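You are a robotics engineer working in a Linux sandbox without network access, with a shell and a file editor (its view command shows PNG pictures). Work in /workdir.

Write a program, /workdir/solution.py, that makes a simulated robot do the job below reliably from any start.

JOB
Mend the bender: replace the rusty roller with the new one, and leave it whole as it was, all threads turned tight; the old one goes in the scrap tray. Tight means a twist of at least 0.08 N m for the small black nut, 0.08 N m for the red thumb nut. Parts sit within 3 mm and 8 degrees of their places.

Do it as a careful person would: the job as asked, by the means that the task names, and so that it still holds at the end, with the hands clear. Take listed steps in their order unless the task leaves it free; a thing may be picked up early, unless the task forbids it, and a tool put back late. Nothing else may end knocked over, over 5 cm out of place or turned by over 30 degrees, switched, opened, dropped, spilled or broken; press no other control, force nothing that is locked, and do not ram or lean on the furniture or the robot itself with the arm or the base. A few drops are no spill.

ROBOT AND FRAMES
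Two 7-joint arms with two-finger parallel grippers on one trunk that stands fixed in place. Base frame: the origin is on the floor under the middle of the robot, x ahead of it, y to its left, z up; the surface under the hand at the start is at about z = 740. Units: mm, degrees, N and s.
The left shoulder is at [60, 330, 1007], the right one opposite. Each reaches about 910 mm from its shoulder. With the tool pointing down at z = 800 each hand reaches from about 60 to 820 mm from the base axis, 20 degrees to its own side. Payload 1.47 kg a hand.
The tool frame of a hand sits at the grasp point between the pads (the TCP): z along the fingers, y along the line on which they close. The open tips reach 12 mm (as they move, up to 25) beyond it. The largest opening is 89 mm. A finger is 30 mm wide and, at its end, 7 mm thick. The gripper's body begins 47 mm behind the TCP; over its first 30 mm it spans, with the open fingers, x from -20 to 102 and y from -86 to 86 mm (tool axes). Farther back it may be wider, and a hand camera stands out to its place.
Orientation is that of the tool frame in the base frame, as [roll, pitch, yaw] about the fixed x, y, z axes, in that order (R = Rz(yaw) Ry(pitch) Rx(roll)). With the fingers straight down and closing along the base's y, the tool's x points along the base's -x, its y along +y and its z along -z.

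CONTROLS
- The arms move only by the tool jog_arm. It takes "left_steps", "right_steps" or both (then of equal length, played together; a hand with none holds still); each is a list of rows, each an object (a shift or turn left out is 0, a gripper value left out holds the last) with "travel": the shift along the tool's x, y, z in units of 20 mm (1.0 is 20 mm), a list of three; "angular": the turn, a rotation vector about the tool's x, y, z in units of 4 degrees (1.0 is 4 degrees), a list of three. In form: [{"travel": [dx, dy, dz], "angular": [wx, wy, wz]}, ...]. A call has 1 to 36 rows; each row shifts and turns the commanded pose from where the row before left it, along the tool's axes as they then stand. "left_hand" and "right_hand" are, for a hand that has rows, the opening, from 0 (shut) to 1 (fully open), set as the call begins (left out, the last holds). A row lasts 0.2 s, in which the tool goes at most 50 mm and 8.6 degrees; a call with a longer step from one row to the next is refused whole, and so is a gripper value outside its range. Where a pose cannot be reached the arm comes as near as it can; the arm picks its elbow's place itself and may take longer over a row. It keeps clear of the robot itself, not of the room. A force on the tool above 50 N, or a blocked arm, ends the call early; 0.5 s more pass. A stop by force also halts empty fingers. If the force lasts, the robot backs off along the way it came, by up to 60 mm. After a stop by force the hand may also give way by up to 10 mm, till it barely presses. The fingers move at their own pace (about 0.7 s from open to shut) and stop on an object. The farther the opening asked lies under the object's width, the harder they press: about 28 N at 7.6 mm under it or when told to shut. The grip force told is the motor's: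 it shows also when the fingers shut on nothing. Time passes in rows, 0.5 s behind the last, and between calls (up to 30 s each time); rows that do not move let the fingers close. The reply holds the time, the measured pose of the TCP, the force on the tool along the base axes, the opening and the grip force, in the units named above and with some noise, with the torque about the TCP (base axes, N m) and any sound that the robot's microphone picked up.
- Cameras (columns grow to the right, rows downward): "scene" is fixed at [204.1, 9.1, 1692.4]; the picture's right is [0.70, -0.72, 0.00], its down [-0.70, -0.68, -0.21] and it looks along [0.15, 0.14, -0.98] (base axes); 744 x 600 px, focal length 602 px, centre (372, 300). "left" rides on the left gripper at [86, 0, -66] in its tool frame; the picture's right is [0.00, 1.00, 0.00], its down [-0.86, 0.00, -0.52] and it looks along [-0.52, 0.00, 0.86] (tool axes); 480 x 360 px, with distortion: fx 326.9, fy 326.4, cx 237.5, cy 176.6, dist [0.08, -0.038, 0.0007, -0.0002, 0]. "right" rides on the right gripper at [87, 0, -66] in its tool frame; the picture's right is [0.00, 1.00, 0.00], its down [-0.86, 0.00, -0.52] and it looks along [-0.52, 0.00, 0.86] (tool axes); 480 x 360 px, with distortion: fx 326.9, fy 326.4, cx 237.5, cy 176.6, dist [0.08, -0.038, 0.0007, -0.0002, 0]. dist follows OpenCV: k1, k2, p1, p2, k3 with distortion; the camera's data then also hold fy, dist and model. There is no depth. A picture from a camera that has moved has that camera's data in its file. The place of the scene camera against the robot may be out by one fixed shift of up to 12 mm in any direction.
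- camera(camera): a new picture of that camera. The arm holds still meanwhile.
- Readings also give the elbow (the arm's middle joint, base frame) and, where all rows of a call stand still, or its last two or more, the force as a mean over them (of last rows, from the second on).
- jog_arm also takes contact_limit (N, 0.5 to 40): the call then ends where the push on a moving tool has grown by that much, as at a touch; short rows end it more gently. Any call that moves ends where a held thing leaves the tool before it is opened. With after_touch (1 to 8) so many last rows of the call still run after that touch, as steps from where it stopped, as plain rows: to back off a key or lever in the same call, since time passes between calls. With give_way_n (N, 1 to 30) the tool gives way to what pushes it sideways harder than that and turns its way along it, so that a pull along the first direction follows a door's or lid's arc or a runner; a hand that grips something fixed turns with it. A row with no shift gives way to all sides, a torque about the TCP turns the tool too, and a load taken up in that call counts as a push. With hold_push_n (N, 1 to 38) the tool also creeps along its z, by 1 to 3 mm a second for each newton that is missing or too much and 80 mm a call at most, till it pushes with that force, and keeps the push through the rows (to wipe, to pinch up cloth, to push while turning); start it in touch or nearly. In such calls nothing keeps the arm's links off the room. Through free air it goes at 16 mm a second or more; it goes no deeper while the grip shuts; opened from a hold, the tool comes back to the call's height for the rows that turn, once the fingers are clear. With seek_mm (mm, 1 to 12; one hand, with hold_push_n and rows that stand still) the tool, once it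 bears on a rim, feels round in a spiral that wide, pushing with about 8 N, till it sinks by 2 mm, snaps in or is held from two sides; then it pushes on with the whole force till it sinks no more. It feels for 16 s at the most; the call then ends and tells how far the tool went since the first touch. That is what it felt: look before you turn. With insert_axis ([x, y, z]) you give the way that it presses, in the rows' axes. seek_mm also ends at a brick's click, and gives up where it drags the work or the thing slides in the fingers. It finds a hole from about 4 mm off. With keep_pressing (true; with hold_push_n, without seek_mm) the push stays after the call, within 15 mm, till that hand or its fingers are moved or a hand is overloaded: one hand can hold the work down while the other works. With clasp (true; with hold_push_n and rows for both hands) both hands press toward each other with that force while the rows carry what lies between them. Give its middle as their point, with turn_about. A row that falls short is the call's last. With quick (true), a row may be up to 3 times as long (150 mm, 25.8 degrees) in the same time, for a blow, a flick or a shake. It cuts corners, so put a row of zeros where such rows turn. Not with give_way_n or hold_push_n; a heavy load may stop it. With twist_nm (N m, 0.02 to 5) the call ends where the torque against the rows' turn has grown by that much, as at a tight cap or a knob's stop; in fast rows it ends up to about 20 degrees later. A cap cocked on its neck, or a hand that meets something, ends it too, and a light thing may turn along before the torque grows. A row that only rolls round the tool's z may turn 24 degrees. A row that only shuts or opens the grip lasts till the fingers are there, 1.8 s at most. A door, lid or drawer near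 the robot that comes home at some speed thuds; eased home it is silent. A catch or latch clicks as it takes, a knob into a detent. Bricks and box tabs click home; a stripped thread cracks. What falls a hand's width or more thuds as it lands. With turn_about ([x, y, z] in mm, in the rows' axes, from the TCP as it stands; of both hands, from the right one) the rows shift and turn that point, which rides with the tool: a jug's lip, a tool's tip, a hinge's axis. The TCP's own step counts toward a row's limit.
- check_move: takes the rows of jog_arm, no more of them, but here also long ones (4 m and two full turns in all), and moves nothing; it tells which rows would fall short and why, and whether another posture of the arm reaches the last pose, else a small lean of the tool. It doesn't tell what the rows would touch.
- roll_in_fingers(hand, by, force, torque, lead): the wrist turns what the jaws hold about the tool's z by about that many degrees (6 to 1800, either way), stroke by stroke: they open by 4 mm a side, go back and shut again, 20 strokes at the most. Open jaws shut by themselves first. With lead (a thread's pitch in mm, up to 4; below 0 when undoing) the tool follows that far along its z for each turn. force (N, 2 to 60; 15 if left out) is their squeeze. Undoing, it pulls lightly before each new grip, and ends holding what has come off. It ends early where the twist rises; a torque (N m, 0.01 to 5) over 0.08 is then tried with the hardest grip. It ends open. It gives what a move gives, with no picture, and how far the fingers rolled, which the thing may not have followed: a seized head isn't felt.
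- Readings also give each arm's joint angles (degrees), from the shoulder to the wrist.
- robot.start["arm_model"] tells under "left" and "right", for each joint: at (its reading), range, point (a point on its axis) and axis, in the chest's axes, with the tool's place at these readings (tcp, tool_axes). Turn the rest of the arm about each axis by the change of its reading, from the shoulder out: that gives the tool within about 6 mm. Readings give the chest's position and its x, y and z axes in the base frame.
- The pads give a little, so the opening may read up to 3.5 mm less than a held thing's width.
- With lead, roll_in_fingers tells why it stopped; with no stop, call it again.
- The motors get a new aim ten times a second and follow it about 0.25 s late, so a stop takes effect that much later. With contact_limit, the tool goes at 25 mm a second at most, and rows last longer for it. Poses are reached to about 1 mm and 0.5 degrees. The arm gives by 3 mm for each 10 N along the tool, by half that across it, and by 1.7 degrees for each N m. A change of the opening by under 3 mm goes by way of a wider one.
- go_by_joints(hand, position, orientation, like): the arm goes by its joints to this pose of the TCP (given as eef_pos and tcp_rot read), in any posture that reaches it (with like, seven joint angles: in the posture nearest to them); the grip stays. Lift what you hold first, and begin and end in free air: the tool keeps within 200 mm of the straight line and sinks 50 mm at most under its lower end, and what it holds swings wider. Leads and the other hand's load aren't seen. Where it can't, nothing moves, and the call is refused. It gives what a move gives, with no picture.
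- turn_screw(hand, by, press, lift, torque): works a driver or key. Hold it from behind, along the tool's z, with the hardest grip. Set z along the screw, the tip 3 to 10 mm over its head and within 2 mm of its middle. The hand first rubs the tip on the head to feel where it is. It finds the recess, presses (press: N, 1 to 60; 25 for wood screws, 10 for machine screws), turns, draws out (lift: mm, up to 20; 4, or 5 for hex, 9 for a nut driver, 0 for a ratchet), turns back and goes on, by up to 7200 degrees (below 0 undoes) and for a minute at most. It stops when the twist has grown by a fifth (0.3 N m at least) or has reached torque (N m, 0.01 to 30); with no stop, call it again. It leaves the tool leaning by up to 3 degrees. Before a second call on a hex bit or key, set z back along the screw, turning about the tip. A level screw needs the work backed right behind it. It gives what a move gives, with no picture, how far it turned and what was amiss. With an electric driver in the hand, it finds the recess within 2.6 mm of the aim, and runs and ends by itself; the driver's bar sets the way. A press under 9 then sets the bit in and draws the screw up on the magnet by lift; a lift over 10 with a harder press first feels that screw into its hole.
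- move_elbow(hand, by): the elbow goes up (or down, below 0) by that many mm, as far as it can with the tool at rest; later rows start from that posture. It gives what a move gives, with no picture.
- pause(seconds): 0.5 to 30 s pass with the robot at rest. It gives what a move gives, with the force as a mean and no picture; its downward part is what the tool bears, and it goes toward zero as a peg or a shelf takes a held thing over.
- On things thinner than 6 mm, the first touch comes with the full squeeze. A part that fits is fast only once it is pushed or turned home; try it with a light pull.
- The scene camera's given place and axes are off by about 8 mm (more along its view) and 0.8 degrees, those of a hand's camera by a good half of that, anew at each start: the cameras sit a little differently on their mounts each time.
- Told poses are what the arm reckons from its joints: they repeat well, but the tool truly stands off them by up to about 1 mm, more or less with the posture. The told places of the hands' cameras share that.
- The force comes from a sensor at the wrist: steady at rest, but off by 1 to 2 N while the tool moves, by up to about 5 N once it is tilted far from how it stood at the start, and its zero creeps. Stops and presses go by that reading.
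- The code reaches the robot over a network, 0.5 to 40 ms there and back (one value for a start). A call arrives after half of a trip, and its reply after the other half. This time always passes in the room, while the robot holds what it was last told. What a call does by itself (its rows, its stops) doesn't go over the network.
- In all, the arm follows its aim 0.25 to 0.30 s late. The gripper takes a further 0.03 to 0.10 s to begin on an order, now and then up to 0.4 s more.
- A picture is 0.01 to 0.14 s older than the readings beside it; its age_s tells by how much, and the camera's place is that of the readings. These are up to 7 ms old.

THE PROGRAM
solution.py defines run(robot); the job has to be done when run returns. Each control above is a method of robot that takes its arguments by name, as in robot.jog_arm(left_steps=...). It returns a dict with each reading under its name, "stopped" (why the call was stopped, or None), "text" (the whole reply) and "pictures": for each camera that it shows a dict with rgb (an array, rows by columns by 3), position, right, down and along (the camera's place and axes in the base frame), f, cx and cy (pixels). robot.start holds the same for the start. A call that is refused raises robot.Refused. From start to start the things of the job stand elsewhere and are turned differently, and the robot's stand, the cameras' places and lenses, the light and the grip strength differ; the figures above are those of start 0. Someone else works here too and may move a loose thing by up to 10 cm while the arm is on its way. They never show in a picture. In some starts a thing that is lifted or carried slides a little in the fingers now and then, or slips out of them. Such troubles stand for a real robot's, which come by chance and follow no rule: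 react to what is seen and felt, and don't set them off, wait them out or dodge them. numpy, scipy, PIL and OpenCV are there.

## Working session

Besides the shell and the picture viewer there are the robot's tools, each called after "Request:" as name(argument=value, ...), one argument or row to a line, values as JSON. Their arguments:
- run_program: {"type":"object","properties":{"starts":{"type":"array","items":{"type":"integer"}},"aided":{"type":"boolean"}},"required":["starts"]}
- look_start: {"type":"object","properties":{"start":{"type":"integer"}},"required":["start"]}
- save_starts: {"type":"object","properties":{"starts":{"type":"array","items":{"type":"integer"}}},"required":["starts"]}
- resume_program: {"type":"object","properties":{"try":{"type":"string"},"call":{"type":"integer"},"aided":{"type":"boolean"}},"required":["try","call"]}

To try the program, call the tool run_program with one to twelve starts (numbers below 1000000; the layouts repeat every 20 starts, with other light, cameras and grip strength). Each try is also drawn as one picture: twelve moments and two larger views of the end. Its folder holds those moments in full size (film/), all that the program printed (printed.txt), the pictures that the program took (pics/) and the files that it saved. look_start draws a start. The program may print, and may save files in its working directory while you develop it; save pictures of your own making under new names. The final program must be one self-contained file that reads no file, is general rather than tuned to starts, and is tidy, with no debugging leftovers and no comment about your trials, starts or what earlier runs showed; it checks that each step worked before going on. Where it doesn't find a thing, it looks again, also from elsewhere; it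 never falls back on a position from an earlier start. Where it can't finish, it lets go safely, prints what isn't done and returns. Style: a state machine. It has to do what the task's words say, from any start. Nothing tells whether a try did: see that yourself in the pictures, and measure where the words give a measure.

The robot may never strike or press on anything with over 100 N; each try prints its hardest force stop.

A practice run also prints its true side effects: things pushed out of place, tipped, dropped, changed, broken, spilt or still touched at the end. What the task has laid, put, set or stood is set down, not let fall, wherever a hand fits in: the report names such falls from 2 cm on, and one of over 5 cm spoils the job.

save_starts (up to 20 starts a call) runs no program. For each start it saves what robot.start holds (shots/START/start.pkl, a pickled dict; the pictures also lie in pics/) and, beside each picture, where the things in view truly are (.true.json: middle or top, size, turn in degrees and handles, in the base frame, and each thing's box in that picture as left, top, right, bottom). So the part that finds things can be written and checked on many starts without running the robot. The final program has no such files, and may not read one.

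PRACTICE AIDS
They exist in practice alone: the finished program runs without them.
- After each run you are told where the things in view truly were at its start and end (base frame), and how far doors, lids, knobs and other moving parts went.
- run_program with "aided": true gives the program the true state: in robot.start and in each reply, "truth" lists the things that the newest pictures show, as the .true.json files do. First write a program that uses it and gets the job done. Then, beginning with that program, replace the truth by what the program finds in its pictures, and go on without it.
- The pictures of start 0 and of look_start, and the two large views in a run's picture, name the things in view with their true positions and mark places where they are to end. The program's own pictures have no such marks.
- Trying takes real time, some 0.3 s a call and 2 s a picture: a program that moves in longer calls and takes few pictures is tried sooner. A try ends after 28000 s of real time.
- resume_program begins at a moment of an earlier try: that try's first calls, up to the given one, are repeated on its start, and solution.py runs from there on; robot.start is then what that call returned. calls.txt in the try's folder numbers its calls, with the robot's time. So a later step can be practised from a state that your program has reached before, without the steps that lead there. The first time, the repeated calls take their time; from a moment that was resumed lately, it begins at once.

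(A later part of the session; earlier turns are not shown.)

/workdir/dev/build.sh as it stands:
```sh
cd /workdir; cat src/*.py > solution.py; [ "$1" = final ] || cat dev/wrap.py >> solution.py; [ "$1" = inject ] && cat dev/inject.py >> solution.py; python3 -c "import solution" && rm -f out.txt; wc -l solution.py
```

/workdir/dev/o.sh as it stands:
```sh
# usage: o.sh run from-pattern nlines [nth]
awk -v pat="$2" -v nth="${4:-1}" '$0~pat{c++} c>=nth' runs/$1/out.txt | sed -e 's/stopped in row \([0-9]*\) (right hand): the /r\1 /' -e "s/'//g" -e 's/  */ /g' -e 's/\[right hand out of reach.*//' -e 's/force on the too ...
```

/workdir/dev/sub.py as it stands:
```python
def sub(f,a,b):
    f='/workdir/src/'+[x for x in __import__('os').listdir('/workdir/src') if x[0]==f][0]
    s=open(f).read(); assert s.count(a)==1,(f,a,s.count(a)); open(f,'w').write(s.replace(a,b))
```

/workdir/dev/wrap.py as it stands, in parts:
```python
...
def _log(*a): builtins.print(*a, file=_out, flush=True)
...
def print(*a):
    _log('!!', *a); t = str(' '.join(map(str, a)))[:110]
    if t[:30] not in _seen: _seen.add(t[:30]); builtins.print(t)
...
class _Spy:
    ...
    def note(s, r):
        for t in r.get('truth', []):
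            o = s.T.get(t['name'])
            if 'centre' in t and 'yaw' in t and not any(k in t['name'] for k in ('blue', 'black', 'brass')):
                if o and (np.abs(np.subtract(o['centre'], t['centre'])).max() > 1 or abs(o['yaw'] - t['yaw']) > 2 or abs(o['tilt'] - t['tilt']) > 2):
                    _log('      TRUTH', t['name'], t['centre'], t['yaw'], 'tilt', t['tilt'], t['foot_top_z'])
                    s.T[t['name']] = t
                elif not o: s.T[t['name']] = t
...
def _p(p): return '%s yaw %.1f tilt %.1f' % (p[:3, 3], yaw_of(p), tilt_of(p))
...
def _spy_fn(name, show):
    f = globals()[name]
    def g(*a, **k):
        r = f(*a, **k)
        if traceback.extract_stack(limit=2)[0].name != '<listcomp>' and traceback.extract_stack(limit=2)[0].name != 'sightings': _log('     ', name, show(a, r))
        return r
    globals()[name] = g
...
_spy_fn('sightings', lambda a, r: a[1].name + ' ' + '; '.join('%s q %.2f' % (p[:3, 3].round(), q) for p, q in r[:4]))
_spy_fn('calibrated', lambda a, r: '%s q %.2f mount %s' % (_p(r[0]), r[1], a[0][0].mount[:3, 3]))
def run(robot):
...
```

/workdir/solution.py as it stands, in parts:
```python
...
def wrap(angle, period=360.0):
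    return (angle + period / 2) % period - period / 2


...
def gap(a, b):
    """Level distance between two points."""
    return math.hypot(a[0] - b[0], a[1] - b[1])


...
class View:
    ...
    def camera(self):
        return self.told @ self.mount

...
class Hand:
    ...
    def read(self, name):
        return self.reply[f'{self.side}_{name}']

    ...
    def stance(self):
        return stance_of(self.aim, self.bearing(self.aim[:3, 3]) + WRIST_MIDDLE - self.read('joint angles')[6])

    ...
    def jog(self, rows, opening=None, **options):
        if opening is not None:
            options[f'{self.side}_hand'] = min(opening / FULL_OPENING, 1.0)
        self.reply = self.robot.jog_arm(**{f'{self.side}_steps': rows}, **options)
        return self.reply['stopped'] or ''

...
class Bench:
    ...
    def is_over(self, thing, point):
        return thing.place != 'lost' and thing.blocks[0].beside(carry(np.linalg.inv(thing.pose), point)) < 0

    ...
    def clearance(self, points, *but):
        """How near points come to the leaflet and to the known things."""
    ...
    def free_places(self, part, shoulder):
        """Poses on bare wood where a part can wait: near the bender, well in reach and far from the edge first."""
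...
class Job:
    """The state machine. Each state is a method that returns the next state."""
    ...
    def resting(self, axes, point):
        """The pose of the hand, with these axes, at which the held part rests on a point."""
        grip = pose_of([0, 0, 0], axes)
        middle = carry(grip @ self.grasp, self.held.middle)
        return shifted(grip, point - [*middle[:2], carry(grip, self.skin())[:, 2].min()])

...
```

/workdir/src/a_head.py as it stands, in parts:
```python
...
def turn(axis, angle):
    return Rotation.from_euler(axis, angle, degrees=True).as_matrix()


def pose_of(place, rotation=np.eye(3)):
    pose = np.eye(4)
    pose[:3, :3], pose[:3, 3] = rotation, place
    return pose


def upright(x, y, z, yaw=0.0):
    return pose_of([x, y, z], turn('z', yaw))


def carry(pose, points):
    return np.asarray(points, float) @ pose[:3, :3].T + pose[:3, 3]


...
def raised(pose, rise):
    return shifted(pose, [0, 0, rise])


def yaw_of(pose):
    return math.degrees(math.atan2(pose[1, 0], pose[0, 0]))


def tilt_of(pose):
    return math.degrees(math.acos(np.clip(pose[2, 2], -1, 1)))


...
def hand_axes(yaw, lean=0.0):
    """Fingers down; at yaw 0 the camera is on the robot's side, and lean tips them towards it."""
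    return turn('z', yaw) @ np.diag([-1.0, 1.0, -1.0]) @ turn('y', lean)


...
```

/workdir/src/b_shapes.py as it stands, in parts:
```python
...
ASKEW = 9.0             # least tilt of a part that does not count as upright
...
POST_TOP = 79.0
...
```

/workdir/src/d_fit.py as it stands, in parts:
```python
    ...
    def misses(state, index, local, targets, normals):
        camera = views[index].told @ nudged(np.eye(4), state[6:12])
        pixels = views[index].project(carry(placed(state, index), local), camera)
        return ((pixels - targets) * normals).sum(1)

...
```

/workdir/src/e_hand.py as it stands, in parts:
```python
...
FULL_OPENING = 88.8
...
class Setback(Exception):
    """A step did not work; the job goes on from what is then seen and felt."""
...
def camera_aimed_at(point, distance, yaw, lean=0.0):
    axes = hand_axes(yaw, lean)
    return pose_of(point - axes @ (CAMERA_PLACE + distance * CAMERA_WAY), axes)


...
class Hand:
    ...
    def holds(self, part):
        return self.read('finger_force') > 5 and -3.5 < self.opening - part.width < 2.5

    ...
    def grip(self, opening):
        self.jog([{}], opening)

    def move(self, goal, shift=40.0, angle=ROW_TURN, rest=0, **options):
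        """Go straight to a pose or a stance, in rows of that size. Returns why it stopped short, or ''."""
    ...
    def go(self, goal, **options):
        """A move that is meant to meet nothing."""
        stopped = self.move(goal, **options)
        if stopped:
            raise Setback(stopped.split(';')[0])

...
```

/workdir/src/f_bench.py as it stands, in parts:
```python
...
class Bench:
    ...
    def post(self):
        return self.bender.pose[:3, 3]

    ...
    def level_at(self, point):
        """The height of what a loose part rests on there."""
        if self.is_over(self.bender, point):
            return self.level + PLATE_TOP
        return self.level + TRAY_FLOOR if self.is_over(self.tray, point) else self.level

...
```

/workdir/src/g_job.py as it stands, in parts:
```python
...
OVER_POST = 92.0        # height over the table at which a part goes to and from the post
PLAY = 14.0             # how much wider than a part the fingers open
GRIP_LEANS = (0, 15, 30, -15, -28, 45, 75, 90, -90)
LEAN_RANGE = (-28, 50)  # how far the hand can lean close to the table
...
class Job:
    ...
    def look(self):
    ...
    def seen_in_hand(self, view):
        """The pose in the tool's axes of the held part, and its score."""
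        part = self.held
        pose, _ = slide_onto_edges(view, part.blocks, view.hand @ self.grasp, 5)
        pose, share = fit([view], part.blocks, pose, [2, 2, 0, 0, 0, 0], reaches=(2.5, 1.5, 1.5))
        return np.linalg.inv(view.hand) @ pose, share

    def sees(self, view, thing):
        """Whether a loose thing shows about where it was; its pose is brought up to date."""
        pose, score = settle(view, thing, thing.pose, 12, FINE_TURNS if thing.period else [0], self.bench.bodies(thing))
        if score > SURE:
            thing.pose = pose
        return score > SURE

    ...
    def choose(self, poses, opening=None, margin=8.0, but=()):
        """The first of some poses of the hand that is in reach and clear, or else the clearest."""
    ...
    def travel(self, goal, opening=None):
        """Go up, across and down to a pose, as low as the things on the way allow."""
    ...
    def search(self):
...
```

```bash
cd /workdir; cp -r src dev/src_024; cat > /tmp/e4.py <<'EOF'
import sys; sys.path.insert(0,'/workdir/dev')
from sub import sub
sub('b','''ASKEW = 9.0             # least tilt of a part that does not count as upright
''','''ASKEW = 9.0             # least tilt of a part that does not count as upright
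TOPPLED = 60.0          # least tilt from which it does not fall back on its foot
''')
sub('b','''@dataclass(eq=False)
class Thing:
''','''@dataclass
class Hold:
    """Where the fingertips go on a part, along its x and over its foot, and its width there."""
    along: float
    over: float
    width: float


@dataclass(eq=False)
class Thing:
''')
sub('b','''    width: float = 0.0         # between the pads
    hold: tuple = (0.0, 0.0)   # where the fingertips go: along its x, and over its foot
    seat: float = 0.0          # height of its foot over the table when it is home on the post
    place: str = 'lost'        # post, hand, loose, tray or lost
    pose: np.ndarray = None

''','''    holds: tuple = ()          # how it is held; the last one serves when it has toppled
    seat: float = 0.0          # height of its foot over the table when it is home on the post
    side_tilt: float = 90.0    # its tilt when it lies on its side
    place: str = 'lost'        # post, hand, loose, tray or lost
    pose: np.ndarray = None
    toppled: bool = False

    @property
    def hold(self):
        return self.holds[-1 if self.toppled else 0]

    @property
    def width(self):
        return self.hold.width

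''')
sub('b','''    @property
    def skin(self):
''','''    @property
    def flip(self):
        """The half turn, in its own axes, that puts its top where its foot was."""
        return pose_of([0, 0, self.height], turn('x', 180))

    @property
    def skin(self):
''')
sub('b','''    return Thing(name, colour, blocks, period=90, width=14.0, hold=(0, 28.0), seat=20.0)
''','''    holds = Hold(0, 28.0, 14.0), Hold(0, 0.0, 39.1)
    return Thing(name, colour, blocks, period=90, holds=holds, seat=20.0, side_tilt=120)
''')
sub('b','''    return Thing('crank', 'pale', blocks, period=360, width=25.8, hold=(20, 2.0), seat=46.3)
''','''    holds = Hold(20, 2.0, 25.8), Hold(69.7, 16.0, 17.6)
    return Thing('crank', 'pale', blocks, period=360, holds=holds, seat=46.3, side_tilt=98)
''')
sub('b','width=21.5, hold=(0, 2.5), seat=56.7','holds=(Hold(0, 2.5, 21.5),), seat=56.7')
sub('b','width=27.3, hold=(0, 2.5), seat=67.1','holds=(Hold(0, 2.5, 27.3),), seat=67.1')
sub('e','upright(part.hold[0], 0, part.hold[1], spin)','upright(part.hold.along, 0, part.hold.over, spin)')
sub('f','upright(-part.hold[0], 0, 0)','upright(-part.hold.along, 0, 0)')
sub('g','CRUISE - part.hold[1]','CRUISE - part.hold.over')
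sub('d','''    tilts += [] if long else itertools.product((45, 90), range(0, 360, 20))
''','''    ways = yaw_of(near) + np.arange(0, 360, 180 if long else 20)
    tilts += itertools.product((45, thing.side_tilt), ways)
''')
sub('f','''        """Enter a lost thing where it was found."""
''','''        """Enter a lost thing where it was found. The thumb nut looks alike from both sides, so it keeps its face."""
        if thing is self.nut and pose[:3, 2] @ thing.pose[:3, 2] < 0:
            pose = pose @ thing.flip
''')
sub('f','''            thing.place = 'loose'
        thing.pose = pose
''','''            thing.place = 'loose'
        thing.pose, thing.toppled = pose, tilt_of(pose) > TOPPLED
''')
sub('g','''        bench, pose = self.bench, part.pose
        if part is bench.crank:
            spins = [0, 180]
        else:
            uphill = math.degrees(math.atan2(pose[2, 1], pose[2, 0]))
            first = uphill if part.is_askew else bench.crank_yaw - yaw_of(pose)
''','''        bench, pose, leans = self.bench, part.pose, GRIP_LEANS
        if tilt_of(pose) > 150:
            pose, leans = pose @ part.flip, LEAN_RANGE[:1]
        uphill = math.degrees(math.atan2(pose[2, 1], pose[2, 0]))
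        if tilt_of(pose) > TOPPLED:
            spins = [uphill, uphill + 180]
        elif part is bench.crank:
            spins = [0, 180]
        else:
            first = uphill if tilt_of(pose) > ASKEW else bench.crank_yaw - yaw_of(pose)
''')
sub('g','for lean in GRIP_LEANS for spin in spins]','for lean in leans for spin in spins]')
sub('g','''        self.misses.clear()
        grasp = np.linalg.inv(hand.pose) @ part.pose
        across = np.array([0, math.copysign(1, grasp[1, 1]) if part is self.bench.crank else 1, 0])
        up = grasp[:3, 2] * [1, 0, 1] / math.hypot(grasp[0, 2], grasp[2, 2])
        self.held, self.grasp = part, pose_of(grasp[:3, 3] * [1, 0, 1], np.c_[np.cross(across, up), across, up])
        grasp, share = self.seen_in_hand(self.look())
''','''        self.misses.clear()
        self.held, self.grasp, self.good_grasp = part, np.linalg.inv(hand.pose) @ part.pose, False
        if not part.toppled:
            self.measure_grasp()

    def measure_grasp(self):
        """The pads have centred the part and turned it square to them; the camera tells the rest."""
        grasp = self.grasp
        across = np.array([0, math.copysign(1, grasp[1, 1]) if self.held is self.bench.crank else 1, 0])
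        up = grasp[:3, 2] * [1, 0, 1] / math.hypot(grasp[0, 2], grasp[2, 2])
        self.grasp = pose_of(grasp[:3, 3] * [1, 0, 1], np.c_[np.cross(across, up), across, up])
        grasp, share = self.seen_in_hand(self.look())
''')
sub('g','''    def let_go(self, place):
        part, hand = self.held, self.hand
        part.place, part.pose = place, hand.pose @ self.grasp
        self.held = None
        hand.grip(part.width + PLAY)
''','''    def depth_on_post(self):
        """How far the held part is below the height at which it goes to and from the post."""
        return self.bench.level + OVER_POST - carry(self.hand.pose @ self.grasp, self.held.skin)[:, 2].min()

    def let_go(self, place):
        part, hand = self.held, self.hand
        part.place, part.pose = place, hand.pose @ self.grasp
        self.held = None
        hand.grip(part.width + PLAY)
        part.toppled = False
''')
sub('g','''        part.pose = upright(*part.pose[:2, 3], self.bench.level_at(part.pose[:3, 3]), yaw_of(part.pose))
        hand.go(raised(hand.aim, 40), shift=15, rest=2)
        part.place = place if self.sees(self.look(), part) else 'lost'
''','''        if tilt_of(part.pose) < TOPPLED:
            part.pose = upright(*part.pose[:2, 3], self.bench.level_at(part.pose[:3, 3]), yaw_of(part.pose))
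        hand.go(raised(hand.aim, 40), shift=15, rest=2)
        part.place = place if not part.is_askew and self.sees(self.look(), part) else 'lost'
''')
sub('g','''        if self.held is bench.rusty and bench.tray.place != 'lost':
''','''        if self.held is bench.rusty and not self.held.toppled and bench.tray.place != 'lost':
''')
sub('g','''            rise = bench.level + POST_TOP + 8 - (hand.pose @ self.grasp)[2, 3]
            if rise > 0:
                self.good_grasp = False
                if hand.move(raised(hand.aim, rise), shift=4, contact_limit=10):
''','''            if self.depth_on_post() > 3:
                self.good_grasp = False
                if hand.move(raised(hand.aim, self.depth_on_post()), shift=4, contact_limit=10):
''')
sub('g','''        rise = bench.level + OVER_POST - (hand.pose @ self.grasp)[2, 3] if part in bench.stack else 12
''','''        rise = self.depth_on_post() if part in bench.stack else 12
''')
sub('g','''        bench, hand, nut = self.bench, self.hand, self.bench.nut
        for _ in range(4):
            here = hand.stance
''','''        bench, hand, nut = self.bench, self.hand, self.bench.nut
        first = hand.stance
        for _ in range(4):
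            here = hand.stance
''')
sub('g','''                return self.screw_on
            hand.move(here, shift=0.7, contact_limit=4)
''','''                return self.screw_on
            if here[2] < first[2] - 3.5:
                self.grasp = self.grasp @ nut.flip
                raise Setback('the thumb nut slides over its thread, so it is face down')
            hand.move(here, shift=0.7, contact_limit=4)
''')
sub('g','''        self.travel(pose_of(self.bench.post + [-60, -100, 330], hand_axes(-90)), FULL_OPENING)
''','''        self.travel(self.choose(camera_aimed_at(self.bench.post, 400, yaw, 15) for yaw in (-90, -140)), FULL_OPENING)
''')
EOF
python3 /tmp/e4.py; sh dev/build.sh; awk 'length>120{print FILENAME": "FNR": "$0}' src/*.py; cat dev/rl.py
```

```text
1721 solution.py
from lib import *
exec(src('a','b','c','d','e','f'))
np.set_printoptions(precision=2,suppress=True,linewidth=200)
def hand_of(l): return pose_of(l['right_eef_pos'],Rotation.from_euler('xyz',l['right_tcp_rot'],degrees=True).as_matrix())
def mk(e):
    t,c,r,l,b=e
    v=View(r['pictures'][c],hand_of(l),l['right_opening'],b['mount'],b['wood'] if b['wood'] is not None else (.31,-.38)); v.tag=t; v.truth={q['name']:q for q in r.get('truth',[])}
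    B=Bench(); B.level=b['level']
    for th in B.things: th.place,th.pose=b[th.name]
    v.grasp=b['grasp']; v.held=b['held']
    return v,B
def P(p): return '%s yaw %.1f tilt %.1f' % (p[:3, 3], yaw_of(p), tilt_of(p))
```

```bash
cd /workdir; python3 - <<'EOF'
import sys; sys.path.insert(0,'/workdir/dev')
from sub import sub
sub('f','''        """Enter a lost thing where it was found. The thumb nut looks alike from both sides, so it keeps its face."""
        if thing is self.nut and pose[:3, 2] @ thing.pose[:3, 2] < 0:
            pose = pose @ thing.flip
        if gap(pose[:3, 3], self.post) < 8:
            thing.place = 'post'
            self.stack.append(thing)
        elif all(self.is_over(self.tray, point) for point in carry(pose, thing.skin)):
            thing.place = 'tray'
        else:
            thing.place = 'loose'
''','''        """Enter a lost thing where it was found. The thumb nut looks alike from both sides, so it keeps its face."""
        if gap(pose[:3, 3], self.post) < 8:
            thing.place = 'post'
            self.stack.append(thing)
        else:
            thing.place = 'tray' if all(self.is_over(self.tray, at) for at in carry(pose, thing.skin)) else 'loose'
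            if thing is self.nut and pose[:3, 2] @ thing.pose[:3, 2] < 0:
                pose = pose @ thing.flip
''')
EOF
cat > dev/topple.py <<'EOF'


# ======================= development fault injection (not part of the final program)
import random
_TOPPLE = {'red thumb nut': 1.0, 'crank': 1.0, 'rusty roller': 0.6, 'new roller': 0.8}
_decide = Job.decide
def _toppling(j):
    s = j.robot
    if 'rng' not in s.__dict__:
        s.rng = random.Random(int(np.asarray(s.start['pictures']['scene']['rgb']).sum())); s.done = set()
    part, b, h = j.held, j.bench, j.hand
    if part and part.name in _TOPPLE and part.name not in s.done:
        s.done.add(part.name)
        if s.rng.random() < _TOPPLE[part.name]:
            s.state = 'topple'; _log('!! INJECT', part.name, 'topple')
            tilt = {'red thumb nut': s.rng.uniform(75, 105), 'crank': 72}.get(part.name, s.rng.uniform(85, 100))
            def poses():
                for p in itertools.islice(b.free_places(b.spacer, h.shoulder), 0, 2000, 4):
                    if b.clearance(p[None, :3, 3] + [0, 0, 10], part) > 55:
                        for yaw in (-180, -140, -220, -90, -100):
                            ax = hand_axes(yaw) @ turn('x', tilt) if part is b.crank else hand_axes(yaw, tilt)
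                            g = j.resting(ax, p[:3, 3] + [0, 0, 8])
                            yield g
            try:
                g = j.choose(itertools.islice(poses(), 200))
                j.travel(raised(g, 60)); h.move(g, shift=4, contact_limit=4)
                h.grip(part.width + 30); h.jog([{}] * 4); h.grip(0)
                s.note(s.r.camera(camera='scene'))
                h.move(raised(h.aim, 60)); h.move(np.r_[h.stance[:4] + [0, 0, 40, 0], 0, 0])
            except Setback as e:
                _log('!! topple failed', e)
                if h.holds(part): return j.recover
            raise Setback('toppled')
    return _decide(j)
_toppling.__name__ = 'decide'
Job.decide = _toppling
EOF
cat > dev/build.sh <<'EOF'
cd /workdir; cat src/*.py > solution.py; [ "$1" = final ] || cat dev/wrap.py >> solution.py; [ "$1" = inject -o "$1" = topple ] && cat dev/$1.py >> solution.py; python3 -c "import solution" && rm -f out.txt; wc -l solution.py
EOF
python3 - <<'EOF'
s=open('/workdir/dev/wrap.py').read()
s=s.replace("_spy_fn('calibrated'","_spy_fn('tumbled', lambda a, r: '%s %s q %.2f' % (a[1].name, _p(r[0]), r[1]))\n_spy_fn('calibrated'")
open('/workdir/dev/wrap.py','w').write(s)
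EOF
sh dev/build.sh topple
```

```text
1756 solution.py
```

Request:
run_program(
  starts=[0,12,9,16],
  aided=true,
)

```text
start 0: the program ran to its end; ended at 873 s after 408 calls; force stops 0; side effects: none; picture: runs/025_start0/film.png
truly, at the start (base frame, mm): new roller middle [392.0, -86.0, 758.0], turned -131.0 degrees; brass guide roller middle [426.0, 103.0, 767.0], turned -90.0 degrees; brass guide roller middle [426.0, 37.0, 767.0], turned -90.0 degrees; crank middle [403.0, 35.0, 805.0], turned -90.0 degrees; white spacer middle [403.0, 70.0, 802.0], turned -90.0 degrees; small black nut middle [426.0, 103.0, 779.0], turned -90.0 degrees; small black nut middle [426.0, 37.0, 779.0], turned -90.0 degrees; red thumb nut middle [403.0, 70.0, 813.0], turned -90.0 degrees; rusty roller middle [403.0, 70.0, 778.0], turned -90.0 degrees; scrap top [349.0, 266.0, 744.0], turned -125.0 degrees; scrap tray middle [349.0, 266.0, 754.0], turned -125.0 degrees; pick carton middle [403.0, -240.0, 749.0], turned -82.0 degrees; knob carton middle [483.0, -250.0, 752.0], turned -96.0 degrees; pickup carton middle [568.0, -240.0, 753.0], turned -86.0 degrees; wax tin middle [323.0, -250.0, 749.0], turned -90.0 degrees; bender leaflet middle [700.0, 191.0, 873.0], turned -84.0 degrees
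truly, at the end (base frame, mm): new roller middle [403.0, 70.0, 778.0], turned -90.0 degrees; brass guide roller middle [426.0, 103.0, 767.0], turned -90.0 degrees; brass guide roller middle [426.0, 37.0, 767.0], turned -90.0 degrees; crank middle [403.0, 35.0, 805.0], turned -90.0 degrees; white spacer middle [403.0, 70.0, 802.0], turned -1.0 degrees; small black nut middle [426.0, 103.0, 779.0], turned -90.0 degrees; small black nut middle [426.0, 37.0, 779.0], turned -90.0 degrees; red thumb nut middle [403.0, 70.0, 813.0], turned -91.0 degrees; rusty roller middle [349.0, 266.0, 762.0], turned -115.0 degrees; scrap top [349.0, 266.0, 744.0], turned -125.0 degrees; scrap tray middle [349.0, 266.0, 754.0], turned -125.0 degrees; bender leaflet middle [700.0, 191.0, 873.0], turned -84.0 degrees
truly, parts that move: blue card box inner wall turns from 90 (shut) to 0 (open) degrees: 0 at the start, 0 to 0 on the way, 0 at the end; blue card box wall top turns from 90 (shut) to 0 (open) degrees: 0 at the start, 0 to 0 on the way, 0 at the end; blue card box front wall turns from 90 (shut) to 0 (open) degrees: -0 at the start, -0 to -0 on the way, -0 at the end
decide: toppled
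start_thread: the thumb nut slides over its thread, so it is face down
The bender is mended and the rusty roller is in the scrap tray.

start 12: the program ran to its end; ended at 1025 s after 526 calls; force stops 0; side effects: none; picture: runs/025_start12/film.png
truly, at the start (base frame, mm): new roller middle [293.0, -115.0, 758.0], turned -124.0 degrees; brass guide roller middle [376.0, 53.0, 767.0], turned -90.0 degrees; brass guide roller middle [376.0, -13.0, 767.0], turned -90.0 degrees; crank middle [353.0, -15.0, 805.0], turned -90.0 degrees; small black nut middle [376.0, 53.0, 779.0], turned -90.0 degrees; small black nut middle [376.0, -13.0, 779.0], turned -90.0 degrees; red thumb nut middle [353.0, 20.0, 813.0], turned -90.0 degrees; rusty roller middle [353.0, 20.0, 778.0], turned -90.0 degrees; scrap top [386.0, 224.0, 744.0], turned -114.0 degrees; knob carton middle [433.0, -300.0, 752.0], turned -96.0 degrees; pickup carton middle [518.0, -290.0, 753.0], turned -86.0 degrees; scrap tray middle [386.0, 224.0, 754.0], turned -114.0 degrees; pick carton middle [353.0, -290.0, 749.0], turned -82.0 degrees; bender leaflet middle [658.0, 130.0, 873.0], turned -92.0 degrees; wax tin middle [273.0, -300.0, 749.0], turned -90.0 degrees; blue card box inner wall middle [403.0, -421.0, 741.0], turned to 0.0 degrees (shut 90.0, open 0.0)
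truly, at the end (base frame, mm): brass guide roller middle [376.0, 53.0, 767.0], turned -90.0 degrees; brass guide roller middle [376.0, -13.0, 767.0], turned -90.0 degrees; crank middle [487.0, -36.0, 760.0], turned -178.0 degrees; white spacer middle [459.0, 21.0, 745.0], turned -14.0 degrees; small black nut middle [376.0, 53.0, 779.0], turned -90.0 degrees; small black nut middle [376.0, -13.0, 779.0], turned -90.0 degrees; red thumb nut middle [475.0, 130.0, 746.0], turned 88.0 degrees; rusty roller middle [346.0, -98.0, 755.0], turned -40.0 degrees; scrap top [386.0, 224.0, 744.0], turned -114.0 degrees; pick carton middle [353.0, -290.0, 749.0], turned -82.0 degrees; wax tin middle [273.0, -300.0, 749.0], turned -90.0 degrees; knob carton middle [433.0, -300.0, 752.0], turned -96.0 degrees; pickup carton middle [518.0, -290.0, 753.0], turned -86.0 degrees; scrap tray middle [386.0, 224.0, 754.0], turned -114.0 degrees; bender leaflet middle [658.0, 130.0, 873.0], turned -92.0 degrees; blue card box inner wall middle [403.0, -421.0, 741.0], turned to 0.0 degrees (shut 90.0, open 0.0)
truly, parts that move: blue card box inner wall turns from 90 (shut) to 0 (open) degrees: 0 at the start, 0 to 0 on the way, 0 at the end; blue card box wall top turns from 90 (shut) to 0 (open) degrees: 0 at the start, 0 to 0 on the way, 0 at the end
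decide: toppled
take: the fingers did not get round the rusty roller
Not done: the new roller is not on the post; the crank is not on the post; the white spacer is not on the post

start 9: the program ran to its end; ended at 475 s after 201 calls; force stops 0; side effects: none; picture: runs/025_start9/film.png
truly, at the start (base frame, mm): new roller middle [333.0, -187.0, 758.0], turned 58.0 degrees; brass guide roller middle [376.0, 53.0, 767.0], turned -90.0 degrees; brass guide roller middle [376.0, -13.0, 767.0], turned -90.0 degrees; crank middle [353.0, -14.0, 805.0], turned -90.0 degrees; white spacer middle [353.0, 20.0, 802.0], turned -90.0 degrees; small black nut middle [376.0, 53.0, 779.0], turned -90.0 degrees; small black nut middle [376.0, -13.0, 779.0], turned -90.0 degrees; red thumb nut middle [353.0, 20.0, 813.0], turned -90.0 degrees; rusty roller middle [353.0, 20.0, 778.0], turned -90.0 degrees; scrap top [307.0, 208.0, 744.0], turned -121.0 degrees; bender leaflet middle [621.0, 116.0, 873.0], turned -91.0 degrees; scrap tray middle [307.0, 208.0, 754.0], turned -121.0 degrees; pick carton middle [353.0, -290.0, 749.0], turned -82.0 degrees; knob carton middle [433.0, -300.0, 752.0], turned -96.0 degrees; wax tin middle [273.0, -300.0, 749.0], turned -90.0 degrees; pickup carton middle [518.0, -290.0, 753.0], turned -86.0 degrees
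truly, at the end (base frame, mm): new roller middle [333.0, -187.0, 758.0], turned 58.0 degrees; brass guide roller middle [376.0, 53.0, 767.0], turned -90.0 degrees; brass guide roller middle [376.0, -13.0, 767.0], turned -90.0 degrees; crank middle [381.0, -102.0, 760.0], turned -166.0 degrees; white spacer middle [448.0, 20.0, 745.0], turned 120.0 degrees; small black nut middle [376.0, 53.0, 779.0], turned -90.0 degrees; small black nut middle [376.0, -13.0, 779.0], turned -90.0 degrees; red thumb nut middle [476.0, 83.0, 746.0], turned -100.0 degrees; rusty roller middle [460.0, -45.0, 758.0], turned -89.0 degrees; scrap top [307.0, 208.0, 744.0], turned -121.0 degrees; bender leaflet middle [621.0, 116.0, 873.0], turned -91.0 degrees; pickup carton middle [518.0, -290.0, 753.0], turned -86.0 degrees; knob carton middle [433.0, -300.0, 752.0], turned -96.0 degrees; pick carton middle [353.0, -290.0, 749.0], turned -82.0 degrees; scrap tray middle [307.0, 208.0, 754.0], turned -121.0 degrees; wax tin middle [273.0, -300.0, 749.0], turned -90.0 degrees
truly, parts that move: blue card box inner wall turns from 90 (shut) to 0 (open) degrees: 0 at the start, 0 to 0 on the way, 0 at the end; blue card box left front ear turns from 90 (shut) to 0 (open) degrees: -0 at the start, -0 to -0 on the way, -0 at the end; blue card box wall top turns from 90 (shut) to 0 (open) degrees: 0 at the start, 0 to 0 on the way, 0 at the end; blue card box front wall turns from 90 (shut) to 0 (open) degrees: -0 at the start, -0 to -0 on the way, -0 at the end; blue card box right front ear turns from 90 (shut) to 0 (open) degrees: -0 at the start, -0 to -0 on the way, -0 at the end
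decide: toppled
put_aside: no clear pose of the hand is in reach
Not done: the new roller is not on the post; the crank is not on the post; the white spacer is not on the post

start 16: the program ran to its end; ended at 1027 s after 515 calls; force stops 0; side effects: none; picture: runs/025_start16/film.png
truly, at the start (base frame, mm): new roller middle [288.0, -41.0, 758.0], turned 117.0 degrees; brass guide roller middle [376.0, 103.0, 767.0], turned -90.0 degrees; brass guide roller middle [376.0, 37.0, 767.0], turned -90.0 degrees; crank middle [353.0, 36.0, 805.0], turned -90.0 degrees; small black nut middle [376.0, 103.0, 779.0], turned -90.0 degrees; small black nut middle [376.0, 37.0, 779.0], turned -90.0 degrees; red thumb nut middle [353.0, 70.0, 813.0], turned -90.0 degrees; rusty roller middle [353.0, 70.0, 778.0], turned -90.0 degrees; scrap top [364.0, 298.0, 744.0], turned -99.0 degrees; scrap tray middle [364.0, 298.0, 754.0], turned -99.0 degrees; bender leaflet middle [676.0, 216.0, 873.0], turned -100.0 degrees; pick carton middle [353.0, -240.0, 749.0], turned -82.0 degrees; knob carton middle [433.0, -250.0, 752.0], turned -96.0 degrees; pickup carton middle [518.0, -240.0, 753.0], turned -86.0 degrees; wax tin middle [273.0, -250.0, 749.0], turned -90.0 degrees
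truly, at the end (base frame, mm): new roller middle [353.0, 70.0, 778.0], turned 90.0 degrees; brass guide roller middle [376.0, 103.0, 767.0], turned -90.0 degrees; brass guide roller middle [376.0, 37.0, 767.0], turned -85.0 degrees; crank middle [353.0, 36.0, 805.0], turned -91.0 degrees; small black nut middle [376.0, 103.0, 779.0], turned -90.0 degrees; small black nut middle [376.0, 37.0, 779.0], turned -90.0 degrees; red thumb nut middle [353.0, 70.0, 813.0], turned -151.0 degrees; rusty roller middle [364.0, 299.0, 762.0], turned 154.0 degrees; scrap top [364.0, 298.0, 744.0], turned -99.0 degrees; scrap tray middle [364.0, 298.0, 754.0], turned -99.0 degrees; bender leaflet middle [676.0, 216.0, 873.0], turned -100.0 degrees
truly, parts that move: blue card box inner wall turns from 90 (shut) to 0 (open) degrees: 0 at the start, 0 to 0 on the way, 0 at the end; blue card box wall top turns from 90 (shut) to 0 (open) degrees: 0 at the start, 0 to 0 on the way, 0 at the end; blue card box front wall turns from 90 (shut) to 0 (open) degrees: -0 at the start, -0 to -0 on the way, -0 at the end; blue card box left front ear turns from 90 (shut) to 0 (open) degrees: -0 at the start, -0 to -0 on the way, -0 at the end; blue card box right front ear turns from 90 (shut) to 0 (open) degrees: -0 at the start, -0 to -0 on the way, -0 at the end
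decide: toppled
scrap: stopped in row 13 (right hand): the held thing left the tool
put_aside: stopped in row 3 (right hand): the held thing left the tool
start_thread: the thumb nut slides over its thread, so it is face down
The bender is mended and the rusty roller is in the scrap tray.
```

```bash
cd /workdir; cat > dev/story.py <<'EOF'
# the states, setbacks and last truths of a run, in short
import sys,re,glob
for run in sorted(glob.glob('/workdir/runs/'+sys.argv[1])):
    print('==',run.split('/')[-1]); last={}; line=''; n=0
    def flush():
        global last,line
        if line: print(line,'|','; '.join(last.values()))
        last={}
    for l in open(run+'/out.txt',errors='replace'):
        l=l.rstrip()
        m=re.search(r'#(\d+)',l)
        if m: n=int(m.group(1))
        if l.startswith('STATE'):
            flush(); line='#%d %s'%(n,' '.join(l.split()[1:-2]))
        elif l.startswith('!!'): line+=' '+l[:60]
        elif 'TRUTH' in l:
            m=re.match(r'\s*TRUTH (.*?) \[(.*?)\] (\S+) tilt (\d+)',l); last[m.group(1)]='%s %s t%s'%(m.group(1).split()[0],m.group(2).replace('.0','').replace(',',''),m.group(4))
        elif l.strip().startswith('tumbled'):
            m=re.search(r'tilt (\S+) q (\S+)',l); line+=' T(%s,%s)'%m.groups()
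    flush()
EOF
python3 dev/story.py 025_start12 | sed -n 5,75p | cut -c1-190
```

```text
#14 measure_bender None | 
#34 search scrap tray | 
#43 search new roller | 
#51 unscrew red thumb nut | white 353 20 802 t3; red 353 20 825 t2
#63 lift red thumb nut !! INJECT red thumb nut topple !! decide: toppled | red 475 130 746 t180
#73 recover red thumb nut | 
#77 search red thumb nut | 
#88 take white spacer | white 353 20 802 t2
#95 lift white spacer | white 353 20 837 t2
#96 put_aside white spacer | white 459 21 745 t2
#105 take crank | 
#115 lift crank !! INJECT crank topple !! decide: toppled | crank 487 -36 760 t0
#124 recover crank | 
#128 search crank | 
#139 take rusty roller | 
#146 lift rusty roller !! INJECT rusty roller topple !! decide: toppled | rusty 346 -98 755 t120
#157 recover rusty roller | 
#161 search rusty roller T(121.0,0.66) | 
#172 take rusty roller !! take: the fingers did not get round the rusty roller | 
#178 recover rusty roller | 
#182 search rusty roller T(121.4,0.64) | 
#193 take rusty roller !! take: the fingers did not get round the rusty roller | 
#199 recover rusty roller | 
#203 search rusty roller T(119.6,0.61) | 
#214 take rusty roller !! take: the fingers did not get round the rusty roller | 
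#220 recover rusty roller | 
#224 search rusty roller T(121.4,0.62) | 
#235 take rusty roller !! take: the fingers did not get round the rusty roller | 
#241 recover rusty roller | 
#245 search rusty roller T(121.5,0.63) | 
#256 take rusty roller !! take: the fingers did not get round the rusty roller | 
#262 recover rusty roller | 
#266 search rusty roller T(119.9,0.63) | 
#277 take rusty roller !! take: the fingers did not get round the rusty roller | 
#283 recover rusty roller | 
#287 search rusty roller T(121.5,0.65) | 
#298 take rusty roller !! take: the fingers did not get round the rusty roller | 
#304 recover rusty roller | 
#308 search rusty roller T(121.4,0.64) | 
#319 take rusty roller !! take: the fingers did not get round the rusty roller | 
#325 recover rusty roller | 
#329 search rusty roller T(121.4,0.62) | 
#340 take rusty roller !! take: the fingers did not get round the rusty roller | 
#346 recover rusty roller | 
#350 search rusty roller T(119.5,0.58) | 
#361 take rusty roller !! take: the fingers did not get round the rusty roller | 
#370 recover rusty roller | 
#374 search rusty roller T(121.2,0.63) | 
#385 take rusty roller !! take: the fingers did not get round the rusty roller | 
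#391 recover rusty roller | 
#395 search rusty roller T(121.2,0.63) | 
#406 take rusty roller !! take: the fingers did not get round the rusty roller | 
#412 recover rusty roller | 
#416 search rusty roller T(119.6,0.59) | 
#427 take rusty roller !! take: the fingers did not get round the rusty roller | 
#433 recover rusty roller | 
#437 search rusty roller T(121.4,0.64) | 
#448 take rusty roller !! take: the fingers did not get round the rusty roller | 
#454 recover rusty roller | 
#458 search rusty roller T(121.4,0.65) | 
#469 take rusty roller !! take: the fingers did not get round the rusty roller | 
#475 recover rusty roller | 
#479 search rusty roller T(121.4,0.64) | 
#490 take rusty roller !! take: the fingers did not get round the rusty roller | 
#496 recover rusty roller | 
#500 search rusty roller T(119.8,0.59) | 
#511 take rusty roller !! take: the fingers did not get round the rusty roller | 
#520 give_up rusty roller !! Not done: the new roller is not on the post; the crank is | 
```

```bash
cd /workdir; python3 dev/story.py 025_start9 | sed -n 5,45p | cut -c1-190
```

```text
#14 measure_bender None | 
#34 search scrap tray | 
#43 search new roller T(14.3,0.36) | 
#57 unscrew red thumb nut | white 353 20 802 t4; red 353 20 825 t1
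#69 lift red thumb nut !! INJECT red thumb nut topple !! decide: toppled | red 476 83 746 t0
#78 recover red thumb nut | 
#82 search red thumb nut | 
#93 take white spacer | 
#100 lift white spacer | white 353 20 838 t4
#101 put_aside white spacer | white 448 20 745 t0
#110 take crank | 
#118 lift crank !! INJECT crank topple !! decide: toppled | crank 381 -102 760 t0
#127 recover crank | 
#131 search crank | 
#142 take rusty roller | 
#149 lift rusty roller !! INJECT rusty roller topple !! decide: toppled | rusty 472 -166 755 t120
#159 recover rusty roller | 
#163 search rusty roller T(121.7,0.60) | 
#176 take rusty roller | 
#186 lift rusty roller | rusty 473 -166 766 t120
#187 put_aside rusty roller !! put_aside: no clear pose of the hand is in reach | rusty 460 -60 795 t43
#192 recover rusty roller | rusty 460 -61 857 t43
#193 put_aside rusty roller !! put_aside: no clear pose of the hand is in reach | 
#193 recover rusty roller | 
#193 put_aside rusty roller !! put_aside: no clear pose of the hand is in reach | 
#193 recover rusty roller | 
#193 put_aside rusty roller !! put_aside: no clear pose of the hand is in reach | 
#193 recover rusty roller | 
#193 put_aside rusty roller !! put_aside: no clear pose of the hand is in reach | 
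#193 recover rusty roller | 
#193 put_aside rusty roller !! put_aside: no clear pose of the hand is in reach | 
#193 recover rusty roller | 
#193 put_aside rusty roller !! put_aside: no clear pose of the hand is in reach | 
#193 recover rusty roller | 
#193 put_aside rusty roller !! put_aside: no clear pose of the hand is in reach | 
#193 recover rusty roller | 
#193 put_aside rusty roller !! put_aside: no clear pose of the hand is in reach | 
#193 recover rusty roller | 
#193 put_aside rusty roller !! put_aside: no clear pose of the hand is in reach | 
#193 recover rusty roller | 
#193 put_aside rusty roller !! put_aside: no clear pose of the hand is in reach | 
```

```bash
cd /workdir; sh dev/o.sh 025_start12 "STATE take rusty" 14 2; echo; sh dev/o.sh 025_start9 "STATE take rusty" 45 2 | grep -v check; grep -c check runs/025_start9/out.txt
```

```text
STATE take rusty roller cpu 23
 #174 jog_ 8 t402 [340.6 -92. 819.7 -39.9 0. -31.2] F [0.7, -0.1, -0.5] Mz 0.0 op 52.8 J7 -49.4 {right_hand: 0.6} 
 #175 pic 32
 settle rusty roller [ 357.19 -105.95 765.3 ] yaw 50.7 tilt 121.0 q 0.65
 #176 jog_ 1 t403 [339.3 -91.7 815.1 -39.9 -0.1 -31.3] F [0.4, -0.8, -0.6] Mz 0.07 op 52.8 J7 -48.2 
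 #177 jog_ 11 t406 [339.2 -92.1 785.5 -40. -0.1 -31.3] F [0.2, -1.3, -0.6] Mz 0.01 op 52.8 J7 -41.6 {contact_limit: 5} r10 TOUCH
 #178 jog_ 1 t407 [339.2 -92. 785.5 -40. -0. -31.3] F [0.1, -2.0, -0.1] Mz 0.01 op 52.8 J7 -41.6 {right_hand: 0.6} 
!! take: the fingers did not get round the rusty roller
STATE recover rusty roller cpu 23
 #179 jog_ 19 t411 [339. -91.2 858.9 -40. -0.1 -31.2] F [0.4, -0.2, -1.1] Mz 0.02 op 52.8 J7 -57.3 {contact_limit: 10} 
 #180 jog_ 11 t414 [ 339.6 -92.6 1074.1 -39.8 -0.3 -31.2] F [0.7, -0.2, -0.9] Mz 0.01 op 52.8 J7 -82.4 
 #181 go_b 0 t416 [ 368.7 -18.7 1111.7 -115. -1.5 0.4] F [0.1, -0.4, -1.1] Mz 0.0 op 52.8 J7 -20.4 
STATE search rusty roller cpu 23
 #183 jog_ 1 t418 [ 368.7 -18.7 1111.7 -114.9 -1.6 0.5] F [0.4, -0.3, -0.8] Mz 0.01 op 88.8 J7 -20.5 {right_hand: 1.0} 

STATE take rusty roller cpu 30
 #179 jog_ 1 t422 [ 473. -143.6 859.5 -87.1 0.2 0.1] F [0.2, -0.3, -0.7] Mz 0.0 op 88.8 J7 -66.6 
 #180 jog_ 1 t422 [ 471.8 -174.8 860. -87.1 0.1 0.2] F [0.6, -0.1, 0.1] Mz 0.01 op 88.8 J7 -71.4 
 #181 jog_ 25 t428 [ 472. -174.8 859.8 -269.7 0. -31.6] F [0.0, -0.1, 0.0] Mz -0.03 op 88.8 J7 64.2 
 #182 jog_ 4 t430 [ 471.9 -174.9 817.7 -269.7 0. -31.6] F [0.0, -0.4, -0.2] Mz -0.03 op 52.8 J7 58.3 {right_hand: 0.6} 
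 #183 pic 34
 settle rusty roller [ 472.23 -150.47 763.04] yaw 0.8 tilt 121.7 q 0.44
 #184 jog_ 1 t430 [ 472.8 -173.3 812.7 -269.7 0.1 -31.6] F [0.2, 0.2, 0.0] Mz -0.01 op 52.8 J7 57.8 
 #185 jog_ 11 t433 [ 472.2 -173.6 771.4 -269.7 0. -31.6] F [0.0, -0.2, 0.1] Mz -0.03 op 52.8 J7 51.4 {contact_limit: 5} 
 #186 jog_ 1 t435 [ 472.1 -173.6 771.3 -269.7 0. -31.6] F [0.2, -0.4, 0.0] Mz -0.03 op 38.4 J7 51.5 {right_hand: 0.0} 
STATE lift rusty roller cpu 30
 #187 jog_ 3 t436 [ 472.1 -173.9 782.7 -269.7 0. -31.6] F [0.2, 0.0, -1.4] Mz -0.02 op 38.4 J7 53.3 {contact_limit: 15} 
 TRUTH rusty roller [473.0, -166.0, 766.0] 90.0 tilt 120 [740.0, 792.0]
STATE put_aside rusty roller cpu 30
 #189 jog_ 2 t438 [ 471.5 -174.4 821.4 -269.7 0. -31.6] F [0.2, -0.8, -1.9] Mz -0.02 op 38.4 J7 59.0 
 TRUTH rusty roller [472.0, -167.0, 805.0] 90.0 tilt 120 [779.0, 830.0]
 #190 jog_ 11 t440 [ 460.3 -43. 823. -269.5 0.1 49.7] F [-0.2, -0.4, -0.9] Mz 0.04 op 38.4 J7 150.0 
 TRUTH rusty roller [461.0, -61.0, 812.0] -89.0 tilt 44 [785.0, 838.0]
 #191 jog_ 3 t442 [ 460. -42.5 805.9 -269.3 -0.1 50. ] F [0.0, -0.4, -1.2] Mz 0.02 op 38.4 J7 150.5 
 TRUTH rusty roller [460.0, -60.0, 795.0] -89.0 tilt 43 [769.0, 821.0]
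 #192 pic 35
!! put_aside: no clear pose of the hand is in reach
STATE recover rusty roller cpu 31
 #193 jog_ 16 t446 [ 460.1 -42.8 868. -269.3 -0.1 50. ] F [0.3, 0.0, -1.2] Mz -0.03 op 38.4 J7 147.3 {contact_limit: 10} 
 TRUTH rusty roller [460.0, -61.0, 857.0] -89.0 tilt 43 [831.0, 883.0]
STATE put_aside rusty roller cpu 31
!! put_aside: no clear pose of the hand is in reach
STATE recover rusty roller cpu 32
STATE put_aside rusty roller cpu 32
!! put_aside: no clear pose of the hand is in reach
STATE recover rusty roller cpu 32
STATE put_aside rusty roller cpu 32
!! put_aside: no clear pose of the hand is in reach
STATE recover rusty roller cpu 33
STATE put_aside rusty roller cpu 33
!! put_aside: no clear pose of the hand is in reach
STATE recover rusty roller cpu 33
STATE put_aside rusty roller cpu 33
!! put_aside: no clear pose of the hand is in reach
STATE recover rusty roller cpu 34
STATE put_aside rusty roller cpu 34
!! put_aside: no clear pose of the hand is in reach
STATE recover rusty roller cpu 34
STATE put_aside rusty roller cpu 34
!! put_aside: no clear pose of the hand is in reach
2
```

```bash
cd /workdir; python3 dev/story.py 025_start16 | sed -n 8,70p | cut -c1-190;  python3 dev/story.py 025_start0 | sed -n 8,70p | cut -c1-190
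```

```text
#53 unscrew red thumb nut | white 353 70 802 t3; red 353 70 824 t2
#64 lift red thumb nut !! INJECT red thumb nut topple !! decide: toppled | red 466 163 746 t180
#73 recover red thumb nut | 
#77 search red thumb nut | 
#88 take white spacer | 
#95 lift white spacer | white 353 69 838 t4
#96 put_aside white spacer | white 460 67 745 t0
#105 take crank | 
#113 lift crank !! INJECT crank topple !! decide: toppled | crank 485 13 760 t0
#122 recover crank | 
#126 search crank T(27.0,0.02) T(14.0,0.18) | crank 455 -54 760 t0
#154 take rusty roller | 
#161 lift rusty roller !! INJECT rusty roller topple !! decide: toppled | rusty 371 -87 758 t0
#170 recover rusty roller | 
#175 search rusty roller | 
#186 take rusty roller | 
#193 lift rusty roller | rusty 372 -87 770 t0
#194 scrap rusty roller !! scrap: stopped in row 13 (right hand): the held thing lef | rusty 256 92 755 t120
#197 recover rusty roller | 
#201 search rusty roller T(120.3,0.42) | 
#212 take rusty roller | 
#218 lift rusty roller | rusty 256 92 767 t120
#219 put_aside rusty roller !! put_aside: stopped in row 3 (right hand): the held thing  | rusty 236 27 758 t0
#223 recover rusty roller | 
#227 search rusty roller | 
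#238 take rusty roller | 
#245 lift rusty roller | rusty 237 27 770 t0
#246 scrap rusty roller | rusty 364 299 762 t0
#256 tighten_guides None | 
#271 take new roller | 
#280 lift new roller !! INJECT new roller topple !! decide: toppled | new 322 -43 758 t0
#293 recover new roller | 
#297 search new roller | 
#308 take new roller | 
#315 lift new roller | new 322 -43 770 t0
#316 put_on new roller | new 353 70 778 t0
#322 leave_on_post new roller | 
#326 take crank | 
#335 lift crank | crank 455 -54 773 t0
#336 put_on crank | crank 353 37 806 t0
#344 leave_on_post crank | crank 353 35 805 t5
#348 take white spacer | 
#357 lift white spacer | white 460 66 756 t0
#358 put_on white spacer | white 353 70 801 t0; crank 353 37 806 t0
#363 leave_on_post white spacer | crank 353 35 805 t5; white 353 70 802 t4
#367 take red thumb nut | 
#375 lift red thumb nut | red 466 163 757 t180
#376 put_on red thumb nut | red 353 70 818 t180
#381 start_thread red thumb nut !! start_thread: the thumb nut slides over its thread, so it | crank 353 36 806 t2; white 353 70 802 t4; red 353 70 815 t180
#383 recover red thumb nut | red 353 70 838 t180
#384 put_aside red thumb nut | red 459 68 747 t180
#392 search red thumb nut | 
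#404 take red thumb nut | 
#410 lift red thumb nut | red 459 68 758 t180
#411 put_aside red thumb nut | red 467 64 754 t90
#420 search red thumb nut T(89.6,0.79) | 
#434 take red thumb nut | 
#440 lift red thumb nut | red 467 64 766 t90
#441 put_aside red thumb nut | red 461 138 746 t0
#457 take red thumb nut | 
#465 lift red thumb nut | red 461 138 759 t0
#466 put_on red thumb nut | red 353 70 819 t0
#471 start_thread red thumb nut | red 353 70 819 t0
#52 unscrew red thumb nut | white 403 70 802 t3; red 403 70 825 t1
#63 lift red thumb nut !! INJECT red thumb nut topple !! decide: toppled | red 521 44 746 t180
#72 recover red thumb nut | 
#76 search red thumb nut | 
#87 take white spacer | 
#94 lift white spacer | white 403 70 837 t4
#95 put_aside white spacer | white 521 81 745 t0
#104 take crank | 
#112 lift crank !! INJECT crank topple !! decide: toppled | crank 533 -36 760 t0
#121 recover crank | 
#125 search crank | 
#136 take rusty roller | 
#143 lift rusty roller | rusty 402 70 850 t0
#144 scrap rusty roller | rusty 349 266 762 t0
#154 tighten_guides None | 
#169 take new roller | 
#178 lift new roller | new 391 -86 770 t0
#179 put_on new roller | new 403 70 778 t0
#185 leave_on_post new roller | 
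#189 take crank | 
#198 lift crank | crank 533 -36 772 t0
#199 put_on crank | 
#199 put_aside crank | crank 520 -31 761 t0
#210 take crank | 
#219 lift crank | crank 520 -31 772 t0
#220 put_on crank | crank 404 36 806 t0
#225 leave_on_post crank | crank 404 35 805 t5
#229 take white spacer | 
#238 lift white spacer | white 520 81 757 t0
#239 put_on white spacer | white 403 70 801 t0; crank 404 36 806 t0
#244 leave_on_post white spacer | crank 404 35 805 t4; white 403 70 802 t4
#248 take red thumb nut | 
#256 lift red thumb nut | red 521 44 759 t180
#257 put_on red thumb nut | red 403 70 819 t180
#262 start_thread red thumb nut !! start_thread: the thumb nut slides over its thread, so it | white 403 70 803 t0; red 403 70 813 t180
#264 recover red thumb nut | white 403 70 802 t4; red 403 69 840 t180
#265 put_aside red thumb nut | red 539 61 746 t180
#277 search red thumb nut | 
#289 take red thumb nut | 
#295 lift red thumb nut | red 539 61 758 t180
#296 put_aside red thumb nut | red 506 64 754 t90
#305 search red thumb nut T(88.6,0.62) | 
#319 take red thumb nut | 
#325 lift red thumb nut | red 507 64 767 t90
#326 put_aside red thumb nut | red 506 143 746 t0
#353 take red thumb nut | 
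#361 lift red thumb nut | red 506 143 759 t0
#362 put_on red thumb nut | red 403 70 819 t0
#367 start_thread red thumb nut | red 403 70 819 t0
#370 screw_on red thumb nut | red 403 70 813 t0; white 403 70 802 t1
#396 inspect None | 
#404 withdraw None !! The bender is mended and the rusty roller is in the scrap | 
```

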